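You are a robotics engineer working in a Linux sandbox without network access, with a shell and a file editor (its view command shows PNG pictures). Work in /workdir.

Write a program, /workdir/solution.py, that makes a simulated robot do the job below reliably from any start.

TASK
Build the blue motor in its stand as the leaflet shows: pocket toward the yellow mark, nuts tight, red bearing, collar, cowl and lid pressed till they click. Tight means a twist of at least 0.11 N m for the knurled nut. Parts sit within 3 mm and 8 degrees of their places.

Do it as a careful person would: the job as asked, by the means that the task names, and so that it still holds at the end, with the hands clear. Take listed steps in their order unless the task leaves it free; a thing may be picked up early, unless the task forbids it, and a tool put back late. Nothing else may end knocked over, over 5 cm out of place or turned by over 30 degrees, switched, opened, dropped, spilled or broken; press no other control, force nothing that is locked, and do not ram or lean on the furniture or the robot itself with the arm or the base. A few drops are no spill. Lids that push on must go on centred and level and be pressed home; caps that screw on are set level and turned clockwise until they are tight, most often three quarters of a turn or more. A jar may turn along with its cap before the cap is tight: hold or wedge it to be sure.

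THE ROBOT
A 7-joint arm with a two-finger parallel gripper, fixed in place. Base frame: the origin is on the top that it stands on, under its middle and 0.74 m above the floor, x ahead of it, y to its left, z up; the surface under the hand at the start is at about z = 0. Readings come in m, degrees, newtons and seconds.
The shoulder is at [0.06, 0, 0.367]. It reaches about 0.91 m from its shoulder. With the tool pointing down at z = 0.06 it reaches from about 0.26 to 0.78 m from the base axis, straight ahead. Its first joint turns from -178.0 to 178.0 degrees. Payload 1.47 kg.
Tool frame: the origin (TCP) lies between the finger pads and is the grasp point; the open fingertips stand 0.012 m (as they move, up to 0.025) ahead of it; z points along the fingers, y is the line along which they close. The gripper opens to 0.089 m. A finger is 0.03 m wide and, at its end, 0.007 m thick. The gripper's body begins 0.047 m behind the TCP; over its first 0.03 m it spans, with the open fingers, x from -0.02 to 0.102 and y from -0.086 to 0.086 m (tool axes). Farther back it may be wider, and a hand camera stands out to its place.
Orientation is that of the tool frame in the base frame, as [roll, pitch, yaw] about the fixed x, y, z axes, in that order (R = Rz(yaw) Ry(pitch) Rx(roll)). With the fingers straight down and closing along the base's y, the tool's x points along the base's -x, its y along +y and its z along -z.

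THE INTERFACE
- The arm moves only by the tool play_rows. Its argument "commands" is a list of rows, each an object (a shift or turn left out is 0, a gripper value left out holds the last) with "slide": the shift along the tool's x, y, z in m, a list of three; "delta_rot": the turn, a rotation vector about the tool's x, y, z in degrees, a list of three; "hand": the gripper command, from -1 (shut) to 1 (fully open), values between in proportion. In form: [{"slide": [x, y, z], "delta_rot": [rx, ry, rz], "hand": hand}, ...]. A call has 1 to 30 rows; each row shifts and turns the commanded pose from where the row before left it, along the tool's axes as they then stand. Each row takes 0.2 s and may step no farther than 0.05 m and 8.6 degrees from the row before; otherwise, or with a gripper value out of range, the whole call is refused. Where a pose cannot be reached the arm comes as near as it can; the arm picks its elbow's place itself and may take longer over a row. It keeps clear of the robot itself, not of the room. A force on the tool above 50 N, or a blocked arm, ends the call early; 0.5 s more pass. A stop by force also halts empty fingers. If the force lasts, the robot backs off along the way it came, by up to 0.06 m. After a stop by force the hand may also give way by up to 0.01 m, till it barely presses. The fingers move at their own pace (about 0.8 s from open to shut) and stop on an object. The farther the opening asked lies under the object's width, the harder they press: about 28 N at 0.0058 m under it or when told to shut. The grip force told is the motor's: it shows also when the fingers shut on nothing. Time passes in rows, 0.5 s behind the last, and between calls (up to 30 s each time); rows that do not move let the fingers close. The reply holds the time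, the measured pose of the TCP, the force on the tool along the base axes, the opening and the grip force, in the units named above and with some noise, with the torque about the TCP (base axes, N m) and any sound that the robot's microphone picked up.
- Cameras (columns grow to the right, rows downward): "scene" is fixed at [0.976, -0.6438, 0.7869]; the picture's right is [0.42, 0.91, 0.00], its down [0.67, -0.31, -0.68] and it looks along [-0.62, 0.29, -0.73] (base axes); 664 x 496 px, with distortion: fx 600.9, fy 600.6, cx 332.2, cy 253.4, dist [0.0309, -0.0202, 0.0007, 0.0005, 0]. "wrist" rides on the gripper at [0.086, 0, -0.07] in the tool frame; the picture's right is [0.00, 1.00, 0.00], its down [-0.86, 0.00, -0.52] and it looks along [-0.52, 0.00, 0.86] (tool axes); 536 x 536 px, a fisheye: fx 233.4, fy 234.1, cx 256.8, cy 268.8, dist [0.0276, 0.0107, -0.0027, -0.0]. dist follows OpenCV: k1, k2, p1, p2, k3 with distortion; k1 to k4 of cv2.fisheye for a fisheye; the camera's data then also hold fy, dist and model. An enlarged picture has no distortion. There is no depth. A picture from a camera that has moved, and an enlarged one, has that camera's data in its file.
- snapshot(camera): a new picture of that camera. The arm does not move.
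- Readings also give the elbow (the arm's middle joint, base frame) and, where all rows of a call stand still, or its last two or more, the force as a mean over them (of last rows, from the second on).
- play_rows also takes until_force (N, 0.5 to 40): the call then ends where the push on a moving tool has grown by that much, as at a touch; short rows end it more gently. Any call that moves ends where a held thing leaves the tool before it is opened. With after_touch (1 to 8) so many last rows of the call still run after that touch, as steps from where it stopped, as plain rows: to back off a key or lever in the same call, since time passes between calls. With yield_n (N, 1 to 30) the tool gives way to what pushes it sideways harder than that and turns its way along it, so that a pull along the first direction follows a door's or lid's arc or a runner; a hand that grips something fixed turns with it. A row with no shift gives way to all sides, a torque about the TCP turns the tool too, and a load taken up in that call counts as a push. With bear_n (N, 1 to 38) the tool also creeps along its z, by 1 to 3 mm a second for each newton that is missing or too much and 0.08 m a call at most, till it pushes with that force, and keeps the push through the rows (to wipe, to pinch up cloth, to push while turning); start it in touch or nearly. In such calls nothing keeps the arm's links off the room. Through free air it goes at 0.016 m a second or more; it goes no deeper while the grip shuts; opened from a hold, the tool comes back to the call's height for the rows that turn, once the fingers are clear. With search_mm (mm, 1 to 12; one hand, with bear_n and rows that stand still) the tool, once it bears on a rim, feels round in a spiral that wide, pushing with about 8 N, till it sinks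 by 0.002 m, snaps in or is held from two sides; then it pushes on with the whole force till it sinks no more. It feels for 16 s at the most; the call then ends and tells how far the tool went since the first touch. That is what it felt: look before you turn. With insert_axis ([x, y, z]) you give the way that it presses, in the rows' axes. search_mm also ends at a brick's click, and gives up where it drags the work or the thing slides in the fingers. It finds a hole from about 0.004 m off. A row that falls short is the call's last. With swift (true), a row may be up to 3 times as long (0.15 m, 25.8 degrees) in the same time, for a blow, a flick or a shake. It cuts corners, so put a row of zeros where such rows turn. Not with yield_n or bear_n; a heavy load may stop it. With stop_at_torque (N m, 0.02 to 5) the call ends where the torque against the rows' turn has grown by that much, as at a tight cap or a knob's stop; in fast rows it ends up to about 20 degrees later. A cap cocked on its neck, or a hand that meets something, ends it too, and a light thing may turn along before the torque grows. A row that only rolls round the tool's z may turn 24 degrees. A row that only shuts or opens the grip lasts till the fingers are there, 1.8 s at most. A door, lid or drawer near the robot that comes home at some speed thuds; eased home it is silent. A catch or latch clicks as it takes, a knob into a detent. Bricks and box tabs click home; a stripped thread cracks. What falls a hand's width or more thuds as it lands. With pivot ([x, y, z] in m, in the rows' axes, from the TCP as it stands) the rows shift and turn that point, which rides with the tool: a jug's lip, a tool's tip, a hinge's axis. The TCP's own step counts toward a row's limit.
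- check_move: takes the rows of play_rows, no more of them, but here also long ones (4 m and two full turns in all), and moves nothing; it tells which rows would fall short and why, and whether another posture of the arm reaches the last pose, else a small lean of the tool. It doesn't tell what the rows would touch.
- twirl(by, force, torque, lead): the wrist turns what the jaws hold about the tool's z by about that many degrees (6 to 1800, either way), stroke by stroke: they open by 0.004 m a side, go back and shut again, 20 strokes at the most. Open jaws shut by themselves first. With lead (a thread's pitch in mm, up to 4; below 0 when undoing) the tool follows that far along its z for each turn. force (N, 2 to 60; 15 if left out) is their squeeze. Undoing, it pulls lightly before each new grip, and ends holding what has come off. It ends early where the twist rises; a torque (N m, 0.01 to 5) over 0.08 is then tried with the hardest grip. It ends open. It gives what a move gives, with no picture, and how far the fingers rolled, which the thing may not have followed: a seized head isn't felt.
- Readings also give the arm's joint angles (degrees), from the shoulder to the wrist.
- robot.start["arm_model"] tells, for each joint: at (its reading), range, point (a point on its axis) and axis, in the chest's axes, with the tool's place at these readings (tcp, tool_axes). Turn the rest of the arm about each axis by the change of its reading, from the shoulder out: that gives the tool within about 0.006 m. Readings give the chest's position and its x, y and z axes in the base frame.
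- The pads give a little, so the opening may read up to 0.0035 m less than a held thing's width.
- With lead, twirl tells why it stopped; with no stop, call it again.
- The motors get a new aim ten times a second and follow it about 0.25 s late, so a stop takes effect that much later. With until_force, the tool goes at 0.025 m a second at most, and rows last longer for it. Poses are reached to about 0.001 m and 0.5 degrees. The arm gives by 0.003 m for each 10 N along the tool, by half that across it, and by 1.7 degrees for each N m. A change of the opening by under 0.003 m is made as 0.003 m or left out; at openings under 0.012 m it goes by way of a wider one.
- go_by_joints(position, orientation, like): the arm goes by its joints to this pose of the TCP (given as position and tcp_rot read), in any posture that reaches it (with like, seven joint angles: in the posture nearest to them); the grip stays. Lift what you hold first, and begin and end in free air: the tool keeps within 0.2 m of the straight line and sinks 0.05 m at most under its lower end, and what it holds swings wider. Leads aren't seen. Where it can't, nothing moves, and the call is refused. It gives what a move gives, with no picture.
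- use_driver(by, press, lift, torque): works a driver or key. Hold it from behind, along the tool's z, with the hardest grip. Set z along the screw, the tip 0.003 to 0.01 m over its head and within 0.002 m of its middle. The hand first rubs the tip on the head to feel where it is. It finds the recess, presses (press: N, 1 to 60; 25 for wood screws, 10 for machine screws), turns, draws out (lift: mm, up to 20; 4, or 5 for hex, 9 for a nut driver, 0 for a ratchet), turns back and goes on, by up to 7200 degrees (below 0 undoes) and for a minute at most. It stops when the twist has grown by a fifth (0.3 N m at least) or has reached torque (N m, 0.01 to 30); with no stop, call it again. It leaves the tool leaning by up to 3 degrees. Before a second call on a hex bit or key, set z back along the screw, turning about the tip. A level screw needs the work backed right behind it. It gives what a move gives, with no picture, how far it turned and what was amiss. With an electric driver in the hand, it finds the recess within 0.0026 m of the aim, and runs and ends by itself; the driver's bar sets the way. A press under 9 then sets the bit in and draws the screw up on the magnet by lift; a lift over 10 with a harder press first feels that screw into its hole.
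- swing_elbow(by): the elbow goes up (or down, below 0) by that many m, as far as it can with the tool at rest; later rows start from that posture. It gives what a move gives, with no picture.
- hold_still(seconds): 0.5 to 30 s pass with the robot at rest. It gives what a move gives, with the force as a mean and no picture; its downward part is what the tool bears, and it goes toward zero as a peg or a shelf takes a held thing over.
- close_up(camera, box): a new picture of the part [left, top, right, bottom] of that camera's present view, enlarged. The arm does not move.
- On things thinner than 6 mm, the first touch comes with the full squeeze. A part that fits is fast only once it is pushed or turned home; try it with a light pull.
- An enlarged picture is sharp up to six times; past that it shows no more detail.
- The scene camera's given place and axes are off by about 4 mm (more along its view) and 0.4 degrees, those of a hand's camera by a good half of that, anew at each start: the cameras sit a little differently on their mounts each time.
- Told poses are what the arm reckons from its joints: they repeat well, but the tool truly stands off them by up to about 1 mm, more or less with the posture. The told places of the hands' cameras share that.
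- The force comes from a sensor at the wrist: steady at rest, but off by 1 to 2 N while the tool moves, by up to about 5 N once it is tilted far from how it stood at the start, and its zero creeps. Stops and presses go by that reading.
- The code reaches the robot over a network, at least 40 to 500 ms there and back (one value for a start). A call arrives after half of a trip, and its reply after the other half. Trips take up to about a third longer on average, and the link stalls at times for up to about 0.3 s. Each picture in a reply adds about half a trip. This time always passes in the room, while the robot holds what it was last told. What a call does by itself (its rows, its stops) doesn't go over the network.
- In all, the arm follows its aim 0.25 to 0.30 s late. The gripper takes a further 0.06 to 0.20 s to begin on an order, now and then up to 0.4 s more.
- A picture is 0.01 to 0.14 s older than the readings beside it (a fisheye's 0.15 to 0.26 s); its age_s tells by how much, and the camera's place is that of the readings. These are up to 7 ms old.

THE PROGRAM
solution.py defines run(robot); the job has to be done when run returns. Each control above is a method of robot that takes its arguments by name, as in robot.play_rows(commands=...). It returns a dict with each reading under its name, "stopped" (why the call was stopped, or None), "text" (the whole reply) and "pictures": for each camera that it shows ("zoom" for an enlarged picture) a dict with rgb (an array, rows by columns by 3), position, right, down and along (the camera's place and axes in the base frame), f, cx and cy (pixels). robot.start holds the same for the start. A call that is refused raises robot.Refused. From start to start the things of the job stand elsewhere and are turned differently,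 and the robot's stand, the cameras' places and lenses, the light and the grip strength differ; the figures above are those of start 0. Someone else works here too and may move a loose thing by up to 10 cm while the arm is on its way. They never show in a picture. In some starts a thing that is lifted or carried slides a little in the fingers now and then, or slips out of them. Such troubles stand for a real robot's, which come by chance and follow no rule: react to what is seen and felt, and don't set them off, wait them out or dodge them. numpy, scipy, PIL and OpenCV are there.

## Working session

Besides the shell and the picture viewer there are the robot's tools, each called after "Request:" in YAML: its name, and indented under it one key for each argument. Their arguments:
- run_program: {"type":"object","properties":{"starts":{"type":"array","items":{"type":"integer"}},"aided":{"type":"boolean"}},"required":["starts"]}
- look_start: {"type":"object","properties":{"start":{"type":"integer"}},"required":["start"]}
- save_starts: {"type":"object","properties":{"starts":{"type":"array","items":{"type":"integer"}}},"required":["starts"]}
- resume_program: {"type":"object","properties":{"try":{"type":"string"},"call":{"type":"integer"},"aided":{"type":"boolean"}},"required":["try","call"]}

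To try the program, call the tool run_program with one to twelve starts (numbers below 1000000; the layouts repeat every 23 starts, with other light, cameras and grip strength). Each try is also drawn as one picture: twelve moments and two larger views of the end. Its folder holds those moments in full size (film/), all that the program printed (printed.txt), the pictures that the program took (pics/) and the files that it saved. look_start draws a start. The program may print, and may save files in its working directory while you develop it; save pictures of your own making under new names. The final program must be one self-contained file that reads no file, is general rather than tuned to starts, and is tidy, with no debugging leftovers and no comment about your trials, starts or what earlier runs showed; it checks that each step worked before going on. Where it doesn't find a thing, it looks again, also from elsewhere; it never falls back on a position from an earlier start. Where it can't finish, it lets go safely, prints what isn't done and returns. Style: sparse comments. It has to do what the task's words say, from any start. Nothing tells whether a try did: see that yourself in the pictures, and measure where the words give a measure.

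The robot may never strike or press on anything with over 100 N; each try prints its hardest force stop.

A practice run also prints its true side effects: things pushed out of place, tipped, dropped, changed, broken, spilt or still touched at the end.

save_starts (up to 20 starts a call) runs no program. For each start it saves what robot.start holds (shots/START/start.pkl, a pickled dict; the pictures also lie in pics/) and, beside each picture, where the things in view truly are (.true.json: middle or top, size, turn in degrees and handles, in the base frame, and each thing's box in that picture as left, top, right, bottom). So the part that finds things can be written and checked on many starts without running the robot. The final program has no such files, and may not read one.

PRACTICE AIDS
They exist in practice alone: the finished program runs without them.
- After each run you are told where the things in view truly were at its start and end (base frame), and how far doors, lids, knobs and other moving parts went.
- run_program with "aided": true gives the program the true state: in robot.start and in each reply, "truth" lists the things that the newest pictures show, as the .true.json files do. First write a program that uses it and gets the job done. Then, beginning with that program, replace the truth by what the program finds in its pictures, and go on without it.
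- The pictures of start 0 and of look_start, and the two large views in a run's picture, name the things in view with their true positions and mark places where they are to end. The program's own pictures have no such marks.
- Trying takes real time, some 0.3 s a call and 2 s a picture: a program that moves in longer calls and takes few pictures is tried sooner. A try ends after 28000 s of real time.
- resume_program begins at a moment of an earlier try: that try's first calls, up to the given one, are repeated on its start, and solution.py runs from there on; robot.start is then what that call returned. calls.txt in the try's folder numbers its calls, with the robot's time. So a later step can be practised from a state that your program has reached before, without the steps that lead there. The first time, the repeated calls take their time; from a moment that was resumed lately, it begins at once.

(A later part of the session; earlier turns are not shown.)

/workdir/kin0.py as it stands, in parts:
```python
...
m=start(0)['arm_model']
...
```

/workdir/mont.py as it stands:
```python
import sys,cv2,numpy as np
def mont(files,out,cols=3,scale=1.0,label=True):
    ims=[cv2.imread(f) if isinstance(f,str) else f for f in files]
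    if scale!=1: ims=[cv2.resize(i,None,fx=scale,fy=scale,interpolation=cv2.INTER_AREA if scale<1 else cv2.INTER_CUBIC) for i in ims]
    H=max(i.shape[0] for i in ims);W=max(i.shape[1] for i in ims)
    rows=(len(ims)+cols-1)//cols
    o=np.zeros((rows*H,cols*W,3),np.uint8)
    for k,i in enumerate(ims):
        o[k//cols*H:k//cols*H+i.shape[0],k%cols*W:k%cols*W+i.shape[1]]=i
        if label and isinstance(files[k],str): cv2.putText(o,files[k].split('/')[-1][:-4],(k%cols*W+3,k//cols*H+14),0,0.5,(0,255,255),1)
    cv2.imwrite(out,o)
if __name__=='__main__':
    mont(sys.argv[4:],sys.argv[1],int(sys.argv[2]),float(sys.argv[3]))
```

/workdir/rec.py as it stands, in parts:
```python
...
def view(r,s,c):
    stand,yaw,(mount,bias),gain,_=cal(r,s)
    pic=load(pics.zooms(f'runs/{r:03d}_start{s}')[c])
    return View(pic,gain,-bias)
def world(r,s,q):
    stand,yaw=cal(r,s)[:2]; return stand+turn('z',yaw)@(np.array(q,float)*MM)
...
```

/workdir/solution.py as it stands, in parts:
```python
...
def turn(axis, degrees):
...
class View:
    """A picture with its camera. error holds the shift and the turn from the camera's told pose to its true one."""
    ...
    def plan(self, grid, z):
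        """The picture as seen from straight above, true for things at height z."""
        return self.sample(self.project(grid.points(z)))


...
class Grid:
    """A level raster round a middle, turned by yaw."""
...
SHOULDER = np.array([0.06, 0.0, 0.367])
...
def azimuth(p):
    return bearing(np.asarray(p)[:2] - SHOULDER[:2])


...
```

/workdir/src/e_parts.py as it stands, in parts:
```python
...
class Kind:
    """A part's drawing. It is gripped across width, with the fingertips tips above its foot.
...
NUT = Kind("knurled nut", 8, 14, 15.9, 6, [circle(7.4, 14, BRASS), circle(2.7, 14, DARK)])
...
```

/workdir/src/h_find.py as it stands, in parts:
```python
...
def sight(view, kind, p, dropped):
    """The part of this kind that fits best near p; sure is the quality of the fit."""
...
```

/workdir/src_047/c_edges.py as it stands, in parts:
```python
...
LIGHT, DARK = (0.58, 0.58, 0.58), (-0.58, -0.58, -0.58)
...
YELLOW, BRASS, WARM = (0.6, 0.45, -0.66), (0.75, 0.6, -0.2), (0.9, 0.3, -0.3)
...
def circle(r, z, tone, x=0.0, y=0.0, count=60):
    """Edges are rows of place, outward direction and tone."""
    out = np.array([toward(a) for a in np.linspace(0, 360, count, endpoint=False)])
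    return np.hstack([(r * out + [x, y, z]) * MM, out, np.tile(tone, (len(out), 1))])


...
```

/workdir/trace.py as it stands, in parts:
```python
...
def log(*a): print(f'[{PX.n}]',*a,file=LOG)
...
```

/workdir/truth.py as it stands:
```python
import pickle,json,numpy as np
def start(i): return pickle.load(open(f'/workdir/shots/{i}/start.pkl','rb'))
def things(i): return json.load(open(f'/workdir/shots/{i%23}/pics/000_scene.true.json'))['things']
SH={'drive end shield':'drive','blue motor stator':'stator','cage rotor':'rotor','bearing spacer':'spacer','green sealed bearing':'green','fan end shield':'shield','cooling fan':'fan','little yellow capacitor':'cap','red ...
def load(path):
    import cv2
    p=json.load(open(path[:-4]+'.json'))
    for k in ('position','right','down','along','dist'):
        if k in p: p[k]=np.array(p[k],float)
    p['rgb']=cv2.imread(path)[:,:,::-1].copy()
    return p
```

```bash
cd /workdir && cat src/b_view.py src/c_edges.py; cat trace.py stress.py mk.sh lg.sh
```

```text
BENCH_GREEN = np.array([101.0, 122.0, 109.0])


def colour_gain(rgb):
    """Gain that gives the bench top, the greenest large thing in a picture, its reference colour."""
    px = cv2.blur(rgb, (5, 5)).reshape(-1, 3).astype(float)
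    px = px[px.min(1) > 20]
    greenness = np.log(px) @ [-1, 2, -1]
    r, g, b = (px * BENCH_GREEN / np.median(px[np.abs(greenness - np.percentile(greenness, 92)) < 0.1], axis=0)).T
    return BENCH_GREEN / np.median(px[(g > 1.07 * r) & (g > b) & (g > 40) & (g < 1.9 * r) & (g < 1.6 * b)], axis=0)


def balanced(rgb, gain):
    """The picture with its colour cast taken out; overexposed white stays white."""
    burnt = ramp(rgb.astype(np.float32), 215, 250)
    brightest = (rgb * gain).max(-1, keepdims=True)
    return np.minimum(rgb * (gain + burnt * (gain.max() - gain)), brightest).astype(np.float32)


def camera_axes(picture):
    return np.array([picture[k] for k in ("right", "down", "along")], float).T


class View:
    """A picture with its camera. error holds the shift and the turn from the camera's told pose to its true one."""

    def __init__(self, picture, gain, error=np.zeros((2, 3))):
        self.picture = picture
        self.rgb = balanced(picture["rgb"], gain)
        self.correct(error)

    def correct(self, error):
        self.origin = self.picture["position"] + error[0]
        self.axes = Rotation.from_rotvec(error[1]).as_matrix() @ camera_axes(self.picture)

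    def project(self, points):
        return project(self.picture, (np.asarray(points) - self.origin) @ self.axes)

    def sample(self, uv):
        uv = np.clip(uv, -10, 1e4).astype(np.float32)
        return cv2.remap(self.rgb, uv[..., 0], uv[..., 1], cv2.INTER_LINEAR)

    def holds(self, uv, border=2):
        h, w = self.rgb.shape[:2]
        u, v = uv[..., 0], uv[..., 1]
        return (u > border) & (u < w - 1 - border) & (v > border) & (v < h - 1 - border)

    def plan(self, grid, z):
        """The picture as seen from straight above, true for things at height z."""
        return self.sample(self.project(grid.points(z)))


def project(lens, q):
    x, y, z = np.moveaxis(q, -1, 0)
    if lens.get("model") == "fisheye":
        r = np.hypot(x, y) + 1e-12
        t = np.arctan2(r, z)
        t = t * np.polyval([*lens["dist"][::-1], 1], t * t)
        x, y = x / r * t, y / r * t
    else:
        x, y = x / np.maximum(z, 1e-3), y / np.maximum(z, 1e-3)
        if lens.get("model") == "radial":
            k1, k2, _, _, k3 = lens["dist"]
            grow = np.polyval([k3, k2, k1, 1], np.minimum(x * x + y * y, 1.0))
            x, y = x * grow, y * grow
    return np.stack([lens["f"] * x + lens["cx"], lens.get("fy", lens["f"]) * y + lens["cy"]], -1)


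class Grid:
    """A level raster round a middle, turned by yaw."""

    def __init__(self, middle, half_x, half_y, cell, yaw=0.0):
        self.cell = cell
        x, y = np.meshgrid(*(np.arange(-round(h / cell), round(h / cell) + 1) * cell for h in (half_x, half_y)))
        self.xy = np.stack([x, y], -1) @ turn("z", yaw)[:2, :2].T + np.asarray(middle)[:2]

    def points(self, z):
        return np.dstack([self.xy, np.full(self.xy.shape[:2], z)])

    def ring_mean(self, image, inner, outer):
        n = int(outer / self.cell + 1)
        r = np.hypot(*np.mgrid[-n:n + 1, -n:n + 1]) * self.cell
        kernel = np.clip((outer - r) / self.cell + 0.5, 0, 1)
        if inner > 0:
            kernel *= np.clip((r - inner) / self.cell + 0.5, 0, 1)
        return cv2.filter2D(image.astype(np.float32), -1, np.float32(kernel / kernel.sum()))

    def peaks(self, score, floor, spacing, count=8):
        score, found = score.copy(), []
        while len(found) < count and score.max() > floor:
            i = np.unravel_index(score.argmax(), score.shape)
            found.append((float(score[i]), self.xy[i].copy()))
            score[np.linalg.norm(self.xy - self.xy[i], axis=-1) < spacing] = -np.inf
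        return found


def stitched(views, grid):
    """Views from one place as one picture that looks straight down; later ones cover earlier ones."""
    points = grid.points(0.0)
    rgb = np.zeros(points.shape, np.float32)
    for view in views:
        uv = view.project(points)
        rgb = np.where(view.holds(uv)[..., None], view.sample(uv), rgb)
    origin = views[0].origin
    right, down = (points[0, 1] - points[0, 0]) / grid.cell, (points[1, 0] - points[0, 0]) / grid.cell
    cx, cy = (origin - points[0, 0]) @ np.array([right, down]).T / grid.cell
    picture = dict(rgb=rgb, position=origin, right=right, down=down, along=-UP, f=origin[2] / grid.cell, cx=cx, cy=cy)
    return View(picture, np.ones(3))
# How the colour inside an edge differs from that outside; ANY takes each kind of change.
ANY = (0.0, 0.0, 0.0)
LIGHT, DARK = (0.58, 0.58, 0.58), (-0.58, -0.58, -0.58)
RED, GREEN, BLUE = (0.82, -0.41, -0.41), (-0.82, 0.41, -0.41), (-0.71, 0.0, 0.71)
YELLOW, BRASS, WARM = (0.6, 0.45, -0.66), (0.75, 0.6, -0.2), (0.9, 0.3, -0.3)
NOT_GREEN = (1.6, -1.5, 0.0)


def less(tone):
    return tuple(-c for c in tone)


def circle(r, z, tone, x=0.0, y=0.0, count=60):
    """Edges are rows of place, outward direction and tone."""
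    out = np.array([toward(a) for a in np.linspace(0, 360, count, endpoint=False)])
    return np.hstack([(r * out + [x, y, z]) * MM, out, np.tile(tone, (len(out), 1))])


def side(x, y0, y1, z, tone, turns=(0, 90, 180, 270)):
    y = np.linspace(y0, y1, int(abs(y1 - y0) / 2) + 2)
    return np.array([[*turn("z", a) @ [x * MM, v * MM, z * MM], *toward(a), *tone] for a in turns for v in y])


def corners(offset):
    return [(offset, offset), (-offset, offset), (-offset, -offset), (offset, -offset)]


def placed(edges, p, axes):
    return np.hstack([edges[:, :3] @ axes.T + p, edges[:, 3:6] @ axes.T, edges[:, 6:]])


def contrast(change, tone):
    signed = (change * tone).sum(-1)
    return np.where(np.any(tone != 0, -1), signed, np.linalg.norm(change, axis=-1))


def edge_strength(view, edges, gap=0.5 * MM):
    inner, outer = (view.project(edges[..., :3] + s * gap * edges[..., 3:6]) for s in (-1, 1))
    change = contrast(view.sample(inner) - view.sample(outer), edges[..., 6:])
    return (np.tanh(change / 30) * view.holds(inner)).mean(-1)


def find_edges(view, edges, reach):
    """For each edge point: the picture's edge next to it, its normal per mm, and whether there is one."""
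    p, out = edges[:, :3], edges[:, 3:6]
    uv = view.project(p)
    along = view.project(p + MM * np.cross(UP, out)) - uv
    along /= np.linalg.norm(along, axis=1, keepdims=True)
    normal = along[:, ::-1] * [1, -1]
    per_mm = ((view.project(p + MM * out) - uv) * normal).sum(1, keepdims=True)
    normal *= np.sign(per_mm)
    per_mm = np.abs(per_mm)
    half = max(2.5, reach / MM * np.median(per_mm))
    s = np.arange(-int(2 * half) - 6, int(2 * half) + 7) / 2
    lines = uv[:, None] + s[:, None] * normal[:, None]
    profile = sum(view.sample(lines + k * along[:, None]) for k in (-2, 0, 2)) / 3
    profile = cv2.GaussianBlur(profile, (7, 1), 1.5)
    change = contrast(profile[:, :-4] - profile[:, 4:], edges[:, None, 6:])
    s = s[2:-2]
    crest = (change[:, 1:-1] >= change[:, :-2]) & (change[:, 1:-1] > change[:, 2:]) & (np.abs(s[1:-1]) <= half)
    merit = crest * np.sqrt(np.maximum(change[:, 1:-1], 0)) * np.exp(-0.5 * (s[1:-1] / half) ** 2)
    i, rows = merit.argmax(1) + 1, np.arange(len(p))
    a, b, c = change[rows, i - 1], change[rows, i], change[rows, i + 1]
    offset = s[i] + 0.25 * (a - c) / np.minimum(a - 2 * b + c, -1e-6)
    good = (merit.max(1) > 0) & (b > 5) & view.holds(uv, half + 3)
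    return uv + offset[:, None] * normal, normal / per_mm, good


def fit_edges(scene, start, reaches=(1.5, 0.8, 0.5), prior=None):
    """Moves the numbers that scene() turns into (view, edges) pairs till the edges lie on the pictures'.

    Gives the numbers and the share of edge points that were found in place.
    """
    x = np.array(start, float)
    for reach in reaches:
        found = [find_edges(view, edges, reach * MM) for view, edges in scene(x)]

        def misses(x):
            return np.concatenate([(((view.project(edges[:, :3]) - uv) * normal).sum(1))[good]
                                   for (view, edges), (uv, normal, good) in zip(scene(x), found)])

        if len(misses(x)) < 8:
            return x, 0.0
        held = (lambda x: (x - start) * prior) if prior is not None else (lambda x: [])
        x = least_squares(lambda x: np.r_[misses(x), held(x)], x, loss="cauchy", f_scale=0.2 * reach,
                          x_scale="jac", max_nfev=15).x
    return x, float((np.abs(misses(x)) < 0.35).sum() / sum(len(good) for _, _, good in found))


# ---- development tracing (not part of the final program)
import pickle,time,traceback
np.set_printoptions(precision=1,suppress=True,linewidth=200)
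TR={'drive end shield':DRIVE,'blue motor stator':STATOR,'cage rotor':ROTOR,'bearing spacer':SPACER,'green sealed bearing':GREEN_BEARING,'fan end shield':SHIELD,'cooling fan':FAN,'little yellow capacitor':CAPACITOR,'red sealed bearing':RED_BEARING,'knurled nut':NUT,'fan collar':COLLAR,'blue fan cowl':COWL,'pocket lid':LID}
LOG=open('log.txt','w',buffering=1)
def log(*a): print(f'[{PX.n}]',*a,file=LOG)
class Proxy:
    def __init__(s,r): s.r=r; s.n=0; s.start=r.start; s.Refused=r.Refused; s.last=r.start; s.truth=[]
    def __getattr__(s,k):
        f=getattr(s.r,k)
        def g(**a):
            s.n+=1; s.last=r=f(**a)
            if r.get('truth') and k in('close_up','snapshot'): s.truth=r['truth']
            if k in('twirl',) or (r.get('stopped') or 'heard' in r['text'] or 'short' in r['text'] or 'out of reach' in r['text']): log('   *',k,{x:y for x,y in a.items() if x!='commands'},extra(r))
            return r
        return g
def extra(r):
    return ' | '.join(l for l in r['text'].split('\n') if not l.startswith(('time','position','tcp_rot','ft_force','moment','grip_','joint','elbow','chest','truth')))[:300]
def rel(p): return (np.array(p)-JOB.stand)@turn('z',JOB.yaw)*1000 if hasattr(JOB,'stand') else np.array(p)*1000
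def tru(kind,p):
    T=[t for t in PX.truth if TR.get(t['name']) in (kind,kind.upright or kind)]
    if not T: return ''
    t=min(T,key=lambda t:apart(t['centre'],p)); return f"TRUE {rel(t['centre'])} z{t['foot_top_z']} tilt{t['tilt']} yaw{t['yaw']}"
def hook(cls,name,after):
    f=getattr(cls,name)
    def g(s,*a,**k):
        r=f(s,*a,**k); after(s,r,*a,**k); return r
    setattr(cls,name,g)
def where(): return ('foot',rel(JOB.foot)) if JOB.held else ('tips',rel(JOB.arm.tips))
hook(Bench,'survey',lambda s,r:log('survey',s.stand*1000,'%.1f'%s.yaw,'mount',s.eye.mount.ravel()*1000,s.eye.bias.ravel()*1000,'gain',s.eye.gain.round(2).tolist(),' '.join('%s:%.2f'%(p.kind.name[:5],p.sure) for p in s.loose)) or pickle.dump((s.stand,s.yaw,(s.eye.mount,s.eye.bias),s.eye.gain,s.fixed.leaflet,s.fixed.leaflet_yaw),open('cal.pkl','wb')))
hook(Bench,'sweep',lambda s,r,m,*a:log('sweep',rel(m)))
hook(Bench,'measure',lambda s,r,p:log('measure' if r else 'measure MISS',p.kind.name+' LYING %.0f'%p.yaw*bool(p.kind.upright)+(' LEAN %.0f'%np.hypot(*p.lean) if p.lean else ''),rel(p.p),'%.2f'%p.sure,tru(p.kind,p.p),'extra:',[(x.kind.name[:5],round(float(x.sure),2),rel(x.p).round()[:2].tolist()) for x in s.loose if x.sure and s.wanted(x.kind) and x not in s.known(x.kind)]))
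hook(Bench,'lift',lambda s,r,p,g,v:log('lift' if r else 'lift FAIL',p.kind.name,rel(p.p),'cost %.1f tilt %d'%(g.cost,g.pose.tilt),'roll %.0f w %.1f'%(g.pose.roll,s.arm.opening*1000),s.held and s.held.foot*1000,'' if r else str(p.misses[-1][1])+tru(p.kind,p.p)))
hook(Bench,'set_down',lambda s,r,*a,**k:log('set_down',rel(s.loose[-1].p)))
hook(Arm,'bear',lambda s,r,f,t,**k:log('  bear',f,*k,*where(),'w %.1f'%(s.opening*1000),r.get('mean force','')))
hook(Arm,'twirl',lambda s,r,**k:log('  screw',rel(s.tips),r.get('fingers rolled'),r['stopped']))
hook(Job,'in_hand',lambda s,r:log('  in hand',s.held.kind.name[:5],'d',r[0]*1000,'q %.2f'%r[1],rel(s.foot),'w %.1f'%(s.arm.opening*1000),tru(s.held.kind,s.foot)))
hook(Job,'locate',lambda s,r,k,p,b:log('  locate',k.name,rel(r[0].p),'yaw %.1f q %.2f'%(wrap(r[0].yaw-s.yaw),r[0].sure),tru(k,p)))
hook(Job,'finish',lambda s,r,k:log('DONE' if k in s.built else 'NOT THERE',k.kind.name,'t %.0f'%s.arm.reply['time'],'shaft',rel(s.shaft) if hasattr(s,'shaft') else ''))
_so=Bench.start_over
def so(s,t):
    if t is None: return
    k=s.held and s.held.kind; p=s.held and s.foot
    log('TROUBLE',repr(t),k and k.name,s.held and rel(p)); _so(s,t); log('after',k and tru(k,p))
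Bench.start_over=so
_init=Job.__init__
def init(s,robot):
    global JOB
    JOB=s; _init(s,robot)
Job.__init__=init
_run=run
def run(robot):
    global PX
    PX=Proxy(robot); t=time.time(); c=time.process_time()
    try: _run(PX)
    except Exception: traceback.print_exc(file=LOG); print(traceback.format_exc()[-400:])
    print('built',len(JOB.built),'calls',PX.n,'real %.0f cpu %.0f'%(time.time()-t,time.process_time()-c))
_build=Job.build
def build(s):
    try: _build(s)
    except Exception: traceback.print_exc(file=LOG); raise
Job.build=build
hook(Bench,'detour',lambda s,r,g,room:log('  via',rel(s.arm.p)[:2],rel(r.p)[:2],rel(g.p)[:2]))
JL=open('joints.txt','w',buffering=1)
_note=Arm.note
def note(s,r,**k):
    p=np.array(r['position']); P=Pose.of(p,Rotation.from_euler("xyz",r["tcp_rot"],degrees=True).as_matrix()); az=azimuth(p)
    print(PX.n,'r %.2f az %.0f z %.2f roll %.0f tilt %.0f'%(apart(p,SHOULDER),az,p[2],P.roll,P.tilt),np.round(r['joint angles']).astype(int).tolist(),'out %.2f'%np.cross(toward(az),np.array(r['elbow'])-SHOULDER)[2],file=JL)
    return _note(s,r,**k)
Arm.note=note

RNG=None; ARMED=False
_carry=Bench.carry
def carry(s,*a,**k):
    global RNG,ARMED
    RNG=RNG or np.random.default_rng(int(s.stand[0]*1e7))
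    ARMED=RNG.random()<0.27
    try: _carry(s,*a,**k)
    finally: ARMED=False
Bench.carry=carry
_follow=Arm.follow
def follow(s,poses,**o):
    if not ARMED: return _follow(s,poses,**o)
    h=JOB.held; ok=[k for k,p in enumerate(poses) if 2<k<len(poses)-4 and apart(p.p+p.axes@h.foot,JOB.stand)>0.062+0.5*h.kind.radius]
    if not ok: return _follow(s,poses,**o)
    k=RNG.choice(ok); cut=max(0,k-6)
    if cut: _follow(s,poses[:cut])
    n=len(s.rows(poses[cut:k])); rows=s.rows(poses[cut:k+3]); rows[n-1]['hand']=float(min(1,2*(s.opening+0.008)/JAW_SPAN-1))
    s.holding=0; s.note(s.robot.play_rows(commands=rows),lost_aim=True); s.rest(1.0)
    s.move(s.pose.shifted(0.09*UP)); s.grip(0)
    raise Slipped('test')
Arm.follow=follow
#!/bin/bash
cd /workdir
python3 - "$@" <<'P'
import glob,sys
s='\n\n'.join(open(f).read() for f in sorted(glob.glob('src/[a-y]_*.py')))
for f in sys.argv[1:]: s+=open(f).read()
open('solution.py','w').write(s); compile(s,'s','exec')
P
#!/bin/bash
# lg.sh run start [pattern]
grep -E "${3:-.}" runs/$(printf %03d $1)_start$2/log.txt | grep -v "swing_elbow\|twirl\|changed by as much" | sed 's/; the commanded.*//; s/ extra: \[\]//; s/  */ /g' | cut -c1-${W:-170}
```

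```bash
cd /workdir && ./mk.sh && cat exp10.py; cat kin0.py; ./lg.sh 48 404 | grep -n "" | sed -n '/\[41[0-9]\]/,/\[43[0-9]\]/p' | head -30; sed -n 420,430p runs/048_start404/calls.txt | cut -c1-330; tail -3 runs/049_start404/joints.txt
```

```text
def experiment(robot):
    job=restore(robot,KINDS[:4]); a=job.arm
    g=job.viewpoint(job.stand+turn('z',job.yaw)@[-0.1798,-0.0304,0])
    for p in a.way(job.way_over(g),0.04):
        a.follow([p])
        if abs(a.elbow_out())>0.12: break
from truth import *
from scipy.spatial.transform import Rotation as Rot
m=start(0)['arm_model']
def fk(q,m=m):
    R=np.eye(3);t=np.zeros(3);pts=[];axs=[]
    for i in range(7):
        a=np.array(m['axis'][i]);a/=np.linalg.norm(a);p=np.array(m['point'][i])
        pts.append(R@p+t);axs.append(R@a)
        Ri=Rot.from_rotvec(a*np.radians(q[i]-m['at'][i])).as_matrix()
        t=t+R@(p-Ri@p);R=R@Ri
    return R@np.array(m['tcp'])+t,R@np.array(m['tool_axes']).T,np.array(pts),np.array(axs)
if __name__=='__main__':
    np.set_printoptions(precision=4,suppress=True)
    for i in (0,5):
        for x in fk(np.zeros(7),start(i)['arm_model']): print(x)
87:[419] lift spacer [-80.7 5.1 0. ] cost 12.7 tilt 30 roll 40 w 14.7 [-13.7 -0. 26.1] 
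88:[420] via [-81.9 4.8] [-120. 30.] [-181.2 -29.9]
89:[424] set_down [-179.8 -30.4 0. ]
90:[425] * play_rows {} the upper arm leant on something, up to 115 N | hardest press of base, trunk or arm so far: 115 N | stops so far: 1 | stopped in row 10: the arm was 
91:[425] TROUBLE Blocked('the arm was stopped: stopped in row 10: the arm was blocked (upper arm on something outside)
92:[425] after None
93:[426] * play_rows {} the upper arm leant on something, up to 113 N | hardest press of base, trunk or arm so far: 115 N | stops so far: 2 | stopped in row 4: the arm was b
94:[426] TROUBLE Blocked('the arm was stopped: stopped in row 4: the arm was blocked (upper arm on something outside)
95:[426] after None
96:[427] * play_rows {} the upper arm leant on something, up to 79 N | hardest press of base, trunk or arm so far: 115 N | stops so far: 3 | stopped in row 4: the arm was bl
97:[427] TROUBLE Blocked('the arm was stopped: stopped in row 4: the arm was blocked (upper arm on something outside)
98:[427] after None
99:[433] measure spacer [-179.6 -30.6 0. ] 1.00 TRUE [-179.3 -30.9 4. ] z[0.0, 0.007] tilt180 yaw7.0 extra: [('colla', 0.3, [-289.0, 48.0])]
420 672.2 s check_move
421 678.6 s play_rows
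422 684.8 s play_rows
423 685.9 s play_rows
424 687.0 s play_rows
425 691.3 s play_rows
426 693.7 s play_rows
427 696.1 s play_rows
428 698.6 s play_rows
429 700.5 s swing_elbow
430 701.6 s hold_still
13 r 0.29 az -44 z 0.19 roll -17 tilt 13 [-76, -36, 46, 171, 41, 30, -8] out 0.11
14 r 0.29 az -44 z 0.19 roll -24 tilt 11 [-80, -36, 49, 169, 40, 33, 1] out 0.12
15 r 0.29 az -44 z 0.19 roll -32 tilt 8 [-83, -36, 50, 167, 38, 36, 8] out 0.12
```

```bash
cd /workdir && python3 kin0.py | head -24; python3 -c "
from kin0 import *
print(m['range'],m['at'])"; ls runs/048_start404 runs/048_start404/film; grep -n "\[42[5-9]\]" runs/048_start404/log.txt | cut -c1-700
```

```text
[-0.041   0.0001  0.8824]
[[-1.  0. -0.]
 [-0. -1. -0.]
 [-0. -0.  1.]]
[[ 0.06    0.      0.    ]
 [ 0.06    0.      0.    ]
 [ 0.0601  0.      0.293 ]
 [ 0.1125  0.      0.293 ]
 [ 0.0349  0.      0.6355]
 [ 0.0349  0.      0.6355]
 [-0.0411  0.0001  0.7326]]
[[ 0.      0.      1.    ]
 [-0.      1.      0.    ]
 [-0.     -0.      1.    ]
 [-0.0001  1.     -0.    ]
 [-0.      0.      1.    ]
 [-0.0001  1.     -0.    ]
 [-0.     -0.      1.    ]]
[-0.0408 -0.      0.8823]
[[-1.      0.0001  0.    ]
 [-0.0001 -1.     -0.0001]
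 [ 0.     -0.0001  1.    ]]
[[ 0.06    0.      0.    ]
 [ 0.06    0.      0.    ]
[[-175.0, 175.0], [-116.0, 118.0], [-175.0, 175.0], [-3.0, 181.0], [-175.0, 175.0], [-95.0, 178.0], [-175.0, 175.0]] [-60.95, -14.34, 28.86, 125.44, 7.45, 67.38, 144.27]
runs/048_start404:
cal.pkl
calls.txt
film
film.png
log.txt
pics
printed.txt
solution.py

runs/048_start404/film:
00_0s.png
01_78s.png
02_138s.png
03_276s.png
04_428s.png
05_694s.png
06_956s.png
07_1287s.png
08_1631s.png
09_2246s.png
10_2767s.png
11_3351s.png
94:[425]    * play_rows {} the upper arm leant on something, up to 115 N | hardest press of base, trunk or arm so far: 115 N | stops so far: 1 | stopped in row 10: the arm was blocked (upper arm on something outside); the commanded pose is now the measured one
95:[425] TROUBLE Blocked('the arm was stopped: stopped in row 10: the arm was blocked (upper arm on something outside); the commanded pose is now the measured one') None None
96:[425] after None
97:[426]    * play_rows {} the upper arm leant on something, up to 113 N | hardest press of base, trunk or arm so far: 115 N | stops so far: 2 | stopped in row 4: the arm was blocked (upper arm on something outside); the commanded pose is now the measured one
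98:[426] TROUBLE Blocked('the arm was stopped: stopped in row 4: the arm was blocked (upper arm on something outside); the commanded pose is now the measured one') None None
99:[426] after None
100:[427]    * play_rows {} the upper arm leant on something, up to 79 N | hardest press of base, trunk or arm so far: 115 N | stops so far: 3 | stopped in row 4: the arm was blocked (upper arm on something outside); the commanded pose is now the measured one
101:[427] TROUBLE Blocked('the arm was stopped: stopped in row 4: the arm was blocked (upper arm on something outside); the commanded pose is now the measured one') None None
102:[427] after None
103:[429]    * swing_elbow {'by': 0.2} out of reach, approached as far as the arm can: row 1 | hardest press of base, trunk or arm so far: 115 N | stops so far: 3
```

View /workdir/start0/pics/000_scene.png

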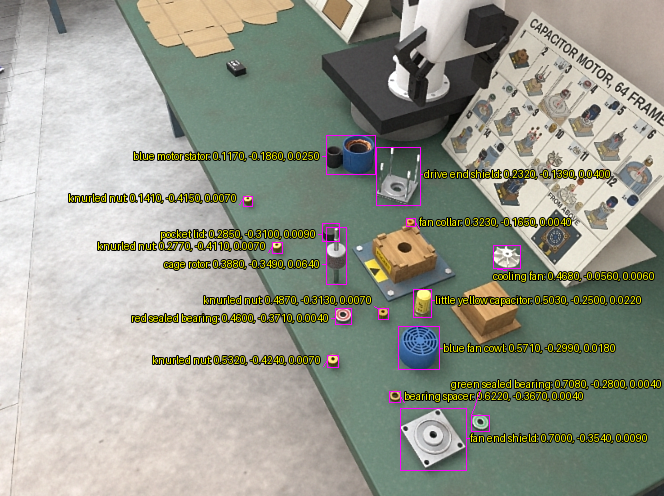

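```bash
cd /workdir && cat > t38.py <<'E'
import pickle,glob,numpy as np
exec(open('solution.py').read())
seen={}
for f in sorted(glob.glob('runs/04[3478]_start*/cal.pkl')):
    s=int(f.split('start')[1].split('/')[0])
    st,yaw,_,_,lf,ly=pickle.load(open(f,'rb'))
    seen[s%23]=(s,st,yaw,lf,ly)
for k in sorted(seen):
    s,st,yaw,lf,ly=seen[k]
    sh=(SHOULDER-st)@turn('z',yaw)
    print(k,s,'stand',st[:2].round(2),'yaw %.0f'%yaw,'lyaw %.0f'%ly,'shoulder rel',sh[:2].round(3),'leaflet rel',((lf-st)@turn('z',yaw))[:2].round(3),'az-yaw %.0f'%(azimuth(st)-yaw))
E
python3 t38.py
```

```text
0 207 stand [ 0.4  -0.23] yaw -0 lyaw -4 shoulder rel [-0.34   0.225] leaflet rel [-0.042  0.233] az-yaw -33
1 300 stand [0.44 0.27] yaw 45 lyaw 45 shoulder rel [-0.457  0.082] leaflet rel [-0.016  0.246] az-yaw -10
2 301 stand [0.55 0.12] yaw -0 lyaw -7 shoulder rel [-0.49  -0.125] leaflet rel [-0.016  0.216] az-yaw 14
3 302 stand [ 0.16 -0.41] yaw -45 lyaw -45 shoulder rel [-0.357  0.218] leaflet rel [-0.022  0.262] az-yaw -31
4 303 stand [0.37 0.34] yaw 45 lyaw 49 shoulder rel [-0.457 -0.018] leaflet rel [0.003 0.244] az-yaw 2
5 304 stand [ 0.45 -0.23] yaw -0 lyaw 0 shoulder rel [-0.39   0.224] leaflet rel [0.094 0.209] az-yaw -30
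6 305 stand [0.37 0.19] yaw 45 lyaw 40 shoulder rel [-0.358  0.083] leaflet rel [0.064 0.208] az-yaw -13
7 306 stand [ 0.45 -0.13] yaw 0 lyaw 0 shoulder rel [-0.39   0.125] leaflet rel [-0.06   0.246] az-yaw -18
8 307 stand [0.44 0.34] yaw 45 lyaw 50 shoulder rel [-0.507  0.032] leaflet rel [0.009 0.241] az-yaw -4
9 400 stand [ 0.5  -0.13] yaw -0 lyaw -1 shoulder rel [-0.44   0.125] leaflet rel [0.02  0.226] az-yaw -16
10 401 stand [ 0.34 -0.3 ] yaw -45 lyaw -45 shoulder rel [-0.407  0.017] leaflet rel [0.06  0.242] az-yaw -2
11 402 stand [0.55 0.02] yaw -0 lyaw -6 shoulder rel [-0.49  -0.025] leaflet rel [0.099 0.212] az-yaw 3
12 403 stand [0.3  0.48] yaw 45 lyaw 47 shoulder rel [-0.507 -0.167] leaflet rel [-0.122  0.222] az-yaw 18
13 404 stand [ 0.45 -0.18] yaw -0 lyaw -1 shoulder rel [-0.39   0.175] leaflet rel [0.078 0.219] az-yaw -24
14 405 stand [ 0.45 -0.13] yaw -0 lyaw -6 shoulder rel [-0.39   0.125] leaflet rel [-0.044  0.21 ] az-yaw -18
15 406 stand [ 0.45 -0.23] yaw -0 lyaw -7 shoulder rel [-0.39   0.225] leaflet rel [0.017 0.24 ] az-yaw -30
16 407 stand [ 0.45 -0.13] yaw -0 lyaw -10 shoulder rel [-0.39   0.125] leaflet rel [0.057 0.233] az-yaw -18
17 408 stand [0.3  0.34] yaw 45 lyaw 42 shoulder rel [-0.407 -0.068] leaflet rel [-0.101  0.246] az-yaw 10
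18 409 stand [0.23 0.41] yaw 45 lyaw 47 shoulder rel [-0.407 -0.167] leaflet rel [0.071 0.247] az-yaw 22
19 410 stand [0.51 0.34] yaw 45 lyaw 47 shoulder rel [-0.558  0.082] leaflet rel [-0.098  0.217] az-yaw -8
20 411 stand [ 0.5  -0.03] yaw -0 lyaw -1 shoulder rel [-0.44   0.024] leaflet rel [-0.056  0.248] az-yaw -3
21 205 stand [ 0.34 -0.37] yaw -45 lyaw -51 shoulder rel [-0.458  0.067] leaflet rel [0.035 0.241] az-yaw -8
22 206 stand [0.37 0.34] yaw 45 lyaw 46 shoulder rel [-0.458 -0.018] leaflet rel [0.042 0.215] az-yaw 2
```

View /workdir/runs/048_start404/film/05_694s.png

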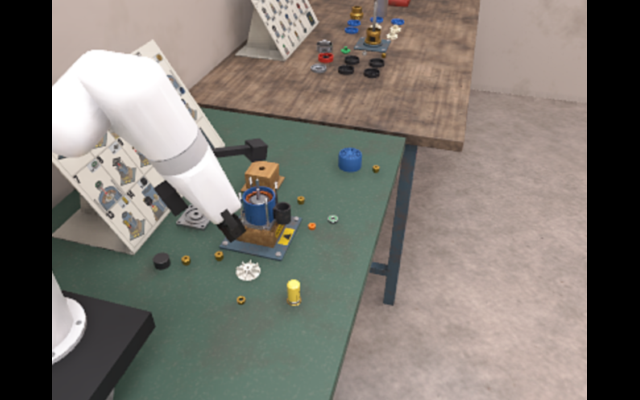

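```bash
cd /workdir && cat > t39.py <<'E'
import pickle,numpy as np,cv2
exec(open('solution.py').read())
S=pickle.load(open('shots/0/start.pkl','rb'))
ims=[]
for cam in('scene','wrist'):
    v=View(S['pictures'][cam],np.ones(3))
    g=Grid([0.4,0.0],0.6,0.5,0.002)
    im=v.plan(g,0).astype(np.uint8)[::-1].copy()
    for y in (0.1,0.15,0.2,0.25):
        r=int((0.5-y)/0.002); cv2.line(im,(0,r),(30,r),(255,0,0),1); cv2.line(im,(570,r),(600,r),(255,0,0),1)
    ims.append(im)
cv2.imwrite('v/a.png',np.hstack(ims)[...,::-1])
E
python3 t39.py; grep -n "\[8[6-9][0-9]\]" runs/048_start410/log.txt | cut -c1-260 | head -30; cat mkx.py
```

```text
224:[860]    * swing_elbow {'by': 0.2} out of reach, approached as far as the arm can: row 1
225:[864] measure fan [ 93.3 164.    0. ] 0.96 TRUE [ 93.5 162.6   6. ] z[0.0, 0.012] tilt0 yaw-23.0 extra: []
226:[865]    * check_move {} would fall short: row 2, 3, 4 (row 2: joint 1 at its end (1 is at the shoulder); short by 0.028 m and 0.0 degrees; another posture of the arm reaches the last pose)
227:[865] lift FAIL fan [ 93.3 164.    0. ] cost 0.0 tilt 0 roll 0 w 0.0 None infTRUE [ 93.5 162.6   6. ] z[0.0, 0.012] tilt0 yaw-23.0
228:[867]    * swing_elbow {'by': 0.2} out of reach, approached as far as the arm can: row 1
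229:[871] measure fan [ 93.3 164.1   0. ] 0.96 TRUE [ 93.5 162.6   6. ] z[0.0, 0.012] tilt0 yaw-23.0 extra: []
230:[872]    * check_move {} would fall short: row 2, 3, 4 (row 2: joint 1 at its end (1 is at the shoulder); short by 0.028 m and 7.0 degrees; another posture of the arm reaches the last pose)
231:[872] lift FAIL fan [ 93.3 164.1   0. ] cost 0.3 tilt 0 roll -20 w 0.0 None infTRUE [ 93.5 162.6   6. ] z[0.0, 0.012] tilt0 yaw-23.0
232:[874]    * swing_elbow {'by': 0.2} out of reach, approached as far as the arm can: row 1
233:[878] measure fan [ 93.4 163.9   0. ] 0.96 TRUE [ 93.5 162.6   6. ] z[0.0, 0.012] tilt0 yaw-23.0 extra: []
234:[879]    * check_move {} would fall short: row 2, 3, 4, 9 (row 2: joint 1 at its end (1 is at the shoulder); short by 0.027 m and 7.0 degrees; another posture of the arm reaches the last pose)
235:[879] lift FAIL fan [ 93.4 163.9   0. ] cost 0.3 tilt 0 roll 20 w 0.0 None infTRUE [ 93.5 162.6   6. ] z[0.0, 0.012] tilt0 yaw-23.0
236:[881]    * swing_elbow {'by': 0.2} out of reach, approached as far as the arm can: row 1
237:[885] measure fan [ 93.3 164.1   0. ] 0.96 TRUE [ 93.5 162.6   6. ] z[0.0, 0.012] tilt0 yaw-23.0 extra: []
238:[886]    * check_move {} would fall short: row 2, 3, 4, 5, 6, 7, 12 (row 2: joint 1 at its end (1 is at the shoulder); short by 0.014 m and 6.0 degrees; another posture of the arm reaches the last pose)
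239:[886] lift FAIL fan [ 93.3 164.1   0. ] cost 0.7 tilt 0 roll -40 w 0.0 None infTRUE [ 93.5 162.6   6. ] z[0.0, 0.012] tilt0 yaw-23.0
240:[888]    * swing_elbow {'by': 0.2} out of reach, approached as far as the arm can: row 1
241:[892] measure fan [ 93.4 164.1   0. ] 0.96 TRUE [ 93.5 162.6   6. ] z[0.0, 0.012] tilt0 yaw-23.0 extra: []
242:[893]    * check_move {} would fall short: row 2, 3, 4, 5, 6, 11 (row 2: joint 1 at its end (1 is at the shoulder); short by 0.016 m and 8.0 degrees; another posture of the arm reaches the last pose)
243:[893] lift FAIL fan [ 93.4 164.1   0. ] cost 0.7 tilt 0 roll 40 w 0.0 None infTRUE [ 93.5 162.6   6. ] z[0.0, 0.012] tilt0 yaw-23.0
244:[895]    * swing_elbow {'by': 0.2} out of reach, approached as far as the arm can: row 1
245:[899] measure fan [ 93.5 164.    0. ] 0.96 TRUE [ 93.5 162.6   6. ] z[0.0, 0.012] tilt0 yaw-23.0 extra: []
"""mkx.py RUN START exp.py : solution = src + trace + restored calibration + experiment(job)"""
import sys,pickle,subprocess,numpy as np
r,s,f=sys.argv[1:4]
stand,yaw,(mount,bias),gain,lp,ly=pickle.load(open(f'runs/{int(r):03d}_start{s}/cal.pkl','rb'))
A=lambda x:'np.array(%r)'%np.array(x).tolist()
open('v/_x.py','w').write(f'''
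def restore(robot,built=()):
    job=Job(robot); job.stand,job.yaw={A(stand)},{float(yaw)}; e=job.eye; e.mount,e.bias,e.gain={A(mount)},{A(bias)},{A(gain)}
    job.fixed=Room(np.vstack([ROBOT_SOLIDS,Part(STAND,job.stand,job.yaw).solids]),{A(lp)},{float(ly)})
    job.frame=Part(DRIVE,job.stand,job.yaw); job.shaft=job.stand; job.pocket=job.stand-0.0495*toward(job.yaw+90)
    for k in built: job.built.append(Part(k,job.place_of(k),job.yaw))
    return job
'''+open(f).read()+'''
def run(robot):
    global PX
    PX=Proxy(robot)
    if 'wrist' not in robot.start.get('pictures',{}): PX.start=dict(robot.start,pictures=robot.snapshot(camera='wrist')['pictures']); PX.n+=1
    try: experiment(PX)
    except Exception: traceback.print_exc(file=LOG); print(traceback.format_exc()[-600:])
''')
subprocess.run(['./mk.sh','trace.py','v/_x.py'])
```

View /workdir/v/a.png

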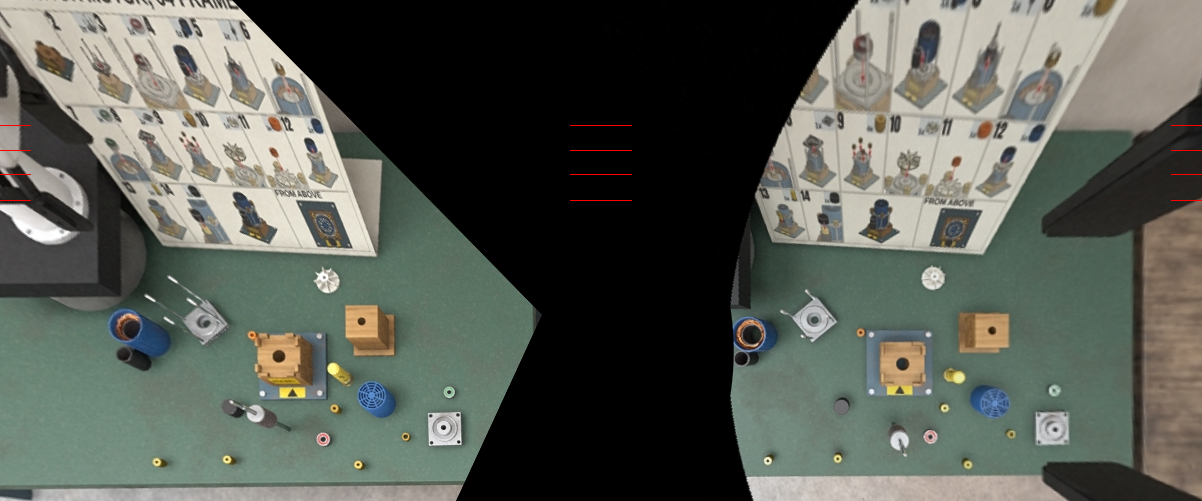

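```bash
cd /workdir && W=150 ./lg.sh 48 409 "measure.*nut.*tilt1[78]|TROUBLE.*nut" | head; W=150 ./lg.sh 48 411 "measure.*nut|TROUBLE.*nut" | head -12; grep -h "measure.*nut.*tilt1[78]" runs/04*/log.txt | wc -l; grep -l "measure.*nut.*tilt1[78]" runs/04*/log.txt; cat pics.py
```

```text
[543] TROUBLE Slipped('test') knurled nut [ 17.4 118. 115.1]
[654] TROUBLE Slipped('test') knurled nut [-28.3 -66.9 242.4]
[738] TROUBLE Slipped('test') knurled nut [-26.7 53.6 243.4]
[892] TROUBLE Slipped('test') knurled nut [ 62. 127.6 140.3]
[907] measure knurled nut [52. 93. 0.] 0.77 TRUE [52.2 93. 7. ] z[0.0, 0.014] tilt180 yaw167.0
[458] measure knurled nut [-111.2 47.8 0. ] 0.99 TRUE [-111.3 48.2 7. ] z[0.0, 0.014] tilt0 yaw113.0 extra: [('knurl', 0.31, [194.0, -145.0])]
[471] TROUBLE Slipped('a part slipped out of the fingers') knurled nut [-32.3 97.7 65.5]
[485] measure knurled nut [ 72.7 123.4 0. ] 0.74 TRUE [ 72.4 123.9 7. ] z[0.0, 0.014] tilt180 yaw93.0 extra: [('knurl', 0.31, [194.0, -145.0])]
6
runs/042_start9/log.txt
runs/048_start409/log.txt
runs/048_start410/log.txt
runs/048_start411/log.txt
import sys,glob,json,cv2,re
from mont import mont
def zooms(run):
    """call number -> picture file"""
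    calls=[l.split() for l in open(f'{run}/calls.txt')]; n=[int(c[0]) for c in calls if c[3]=='close_up']
    return dict(zip(n,sorted(glob.glob(f'{run}/pics/*zoom.png'),key=lambda f:int(re.findall(r'(\d+)_zoom',f)[0]))))
if __name__=='__main__':
    ims=[]
    for a in sys.argv[3:]:
        r,s,c=a.split(':'); Z=zooms(f'runs/{int(r):03d}_start{s}'); lo,hi=(c.split('-')*2)[:2]
        for n in Z:
            if int(lo)<=n<=int(hi):
                im=cv2.imread(Z[n]); cv2.putText(im,f'{s}:{n}',(4,22),0,0.8,(0,255,255),2); ims.append(im)
    mont(ims,'v/a.png',int(sys.argv[1]),float(sys.argv[2]))
```

```bash
cd /workdir && grep "measure.*nut.*tilt1[78]" runs/042_start9/log.txt runs/048_start410/log.txt | cut -c1-150; python3 pics.py 4 0.5 48:409:905-905 48:411:483-483 48:411:456-456 48:411:486-492; cat rec.py
```

```text
runs/042_start9/log.txt:[140] measure knurled nut [ -76.5 -150.2    0. ] 1.00 TRUE [ -78.3 -157.7    7. ] z[0.0, 0.014] tilt180 yaw-107.0 extra: []
runs/042_start9/log.txt:[152] measure knurled nut [ -74.4 -151.1    0. ] 1.00 TRUE [ -78.3 -157.7    7. ] z[0.0, 0.014] tilt180 yaw-107.0 extra: [('kn
runs/042_start9/log.txt:[164] measure knurled nut [ -74.4 -150.9    0. ] 1.00 TRUE [ -78.3 -157.7    7. ] z[0.0, 0.014] tilt180 yaw-107.0 extra: [('kn
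runs/048_start410/log.txt:[660] measure knurled nut [-139.     7.7    0. ] 0.81 TRUE [-139.2    7.8    7. ] z[0.0, 0.014] tilt180 yaw-31.0 extra: []
from dev import *
import pics,re
def cal(r,s):
    stand,yaw,mount,gain,lp,ly=pickle.load(open(f'runs/{r:03d}_start{s}/cal.pkl','rb'))
    return stand,yaw,mount,gain,Room(np.vstack([ROBOT_SOLIDS,Part(STAND,stand,yaw).solids]),lp,ly)
def view(r,s,c):
    stand,yaw,(mount,bias),gain,_=cal(r,s)
    pic=load(pics.zooms(f'runs/{r:03d}_start{s}')[c])
    return View(pic,gain,-bias)
def world(r,s,q):
    stand,yaw=cal(r,s)[:2]; return stand+turn('z',yaw)@(np.array(q,float)*MM)
def wides(run):
    calls=[l.split() for l in open(f'{run}/calls.txt')]; n=[int(c[0]) for c in calls if c[3]=='snapshot']
    fs=sorted(glob.glob(f'{run}/pics/*wrist.png'),key=lambda f:int(re.findall(r'(\d+)_wrist',f)[0]))
    return dict(zip(n[::-1],fs[::-1]))
CAMAX=np.array([[0,1,0],[-0.857,0,-0.515],[-0.515,0,0.857]]).T
def sweeps(r,s,upto=3):
    run=f'runs/{r:03d}_start{s}'; stand,yaw,(mount,bias),gain,_=cal(r,s); Z=pics.zooms(run); Wd=wides(run)
    for l in [l for l in open(run+'/log.txt') if '] sweep' in l][:upto]:
        m=re.match(r'\[(\d+)\] sweep \[([^\]]*)\]',l); c=int(m[1]); mid=world(r,s,m[2].split())
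        w=load(Wd[c]); hand=camera_axes(w)@CAMAX.T; err=mount@hand.T-bias; vs=[]; k=c-1
        while k in Z: vs.append(View(load(Z[k]),gain,err)); k-=1
        hx,hy=(0.16,0.235) if len(vs)>4 else (0.14,0.14)
        yield stitched([View(w,gain,err),*sorted(vs,key=lambda v:v.picture['f'])],Grid(mid,hx+0.06,hy+0.06,0.5*MM,yaw)),Grid(mid,hx+0.04,hy+0.03,MM,yaw)
```

View /workdir/v/a.png

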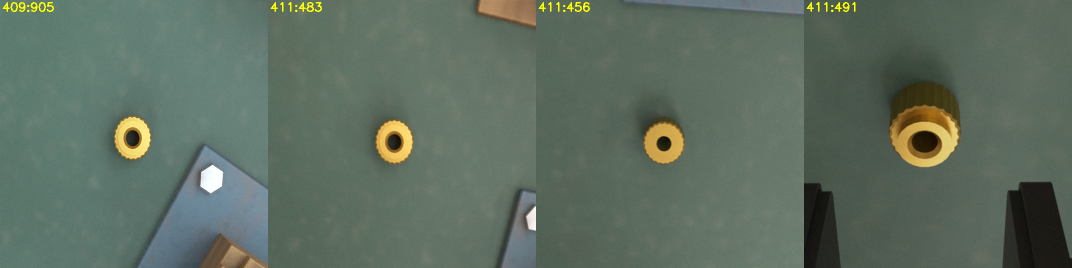

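```bash
cd /workdir && cat dev.py | head -30; cat > t40.py <<'E'
from rec import *
import sys
UPN=Kind("nut",8,14,15.9,6,[circle(7.7,10.7,BRASS),circle(3.8,14,DARK)])
rows=[]
for f in sorted(glob.glob('runs/04[478]_start*/log.txt')):
    r,s=map(int,re.findall(r'(\d+)_start(\d+)',f)[0])
    L=open(f).read().split('\n')
    for i,l in enumerate(L):
        m=re.match(r'\[(\d+)\] measure knurled nut \[([^\]]*)\] ([\d.]+) TRUE \[([^\]]*)\].*tilt(\d+)',l)
        if m and np.hypot(*(np.array(m[2].split(),float)-np.array(m[4].split(),float))[:2])<3:
            try: v=view(r,s,int(m[1])-2)
            except Exception as e: continue
            p=world(r,s,m[2].split())
            a=sight(v,NUT,p,False); b=sight(v,UPN,p,False)
            rows.append((int(m[5]),round(b.sure-a.sure,2),round(a.sure,2),round(b.sure,2),r,s,int(m[1])))
print(len(rows))
for x in sorted(rows,key=lambda x:-x[1])[:12]: print(x)
print([x for x in rows if x[0]>150])
E
python3 t40.py
```

```text
import glob,pickle,sys
for f in sorted(glob.glob('/workdir/src/[a-y]_*.py')): exec(compile(open(f).read(),f,'exec'))
from truth import *
from mont import mont
np.set_printoptions(precision=3,suppress=True,linewidth=150)
def draw(view,edges,s=1):
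    im=np.clip(view.rgb,0,255).astype(np.uint8)[:,:,::-1].copy()
    if s!=1: im=cv2.resize(im,None,fx=s,fy=s,interpolation=cv2.INTER_CUBIC)
    for u,v in view.project(edges[:,:3]): cv2.circle(im,(int(((u+.5)*s-.5)*16),int(((v+.5)*s-.5)*16)),12,(255,0,255),-1,cv2.LINE_AA,4)
    return im
def grid_img(view,o,ex,ey,x0,x1,y0,y1,s,grid=5,gamma=0.8):
    xs=np.arange(x0,x1,s);ys=np.arange(y0,y1,s)
    X,Y=np.meshgrid(xs,ys)
    im=view.sample(view.project(o+(X[...,None]*np.array(ex)+Y[...,None]*np.array(ey))/1000))[:,:,::-1]
    im=(255*np.clip(im/255.,0,1)**gamma).astype(np.uint8).copy()
    if grid:
        ov=im.copy()
        for x in range(int(np.ceil(x0/grid))*grid,int(x1),grid):
            c=int(round((x-x0)/s)); cv2.line(ov,(c,0),(c,len(ys)),(0,0,255),1)
        for y in range(int(np.ceil(y0/grid))*grid,int(y1),grid):
            c=int(round((y-y0)/s)); cv2.line(ov,(0,c),(len(xs),c),(0,0,255),1)
        im=cv2.addWeighted(im,0.75,ov,0.25,0)
        for x in range(int(np.ceil(x0/grid/2))*grid*2,int(x1),grid*2): cv2.putText(im,str(x),(int((x-x0)/s)-8,10),0,0.35,(255,255,0),1)
        for y in range(int(np.ceil(y0/grid/2))*grid*2,int(y1),grid*2): cv2.putText(im,str(-y),(0,int((y-y0)/s)+3),0,0.35,(255,255,0),1)
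    return im
155
(180, 0.0, 1.0, 1.0, 48, 409, 907)
(180, 0.0, 1.0, 1.0, 48, 410, 660)
(180, 0.0, 1.0, 1.0, 48, 411, 485)
(0, -0.15, 0.78, 0.63, 47, 305, 576)
(0, -0.18, 0.78, 0.61, 44, 204, 428)
(0, -0.18, 0.82, 0.63, 47, 306, 562)
(0, -0.18, 0.8, 0.62, 48, 405, 555)
(0, -0.19, 0.82, 0.63, 47, 304, 449)
(0, -0.19, 0.79, 0.6, 47, 305, 496)
(0, -0.2, 0.81, 0.61, 48, 401, 510)
(0, -0.2, 0.82, 0.62, 48, 402, 653)
(0, -0.2, 0.79, 0.59, 48, 406, 608)
[(180, 0.0, 1.0, 1.0, 48, 409, 907), (180, 0.0, 1.0, 1.0, 48, 410, 660), (180, 0.0, 1.0, 1.0, 48, 411, 485)]
```

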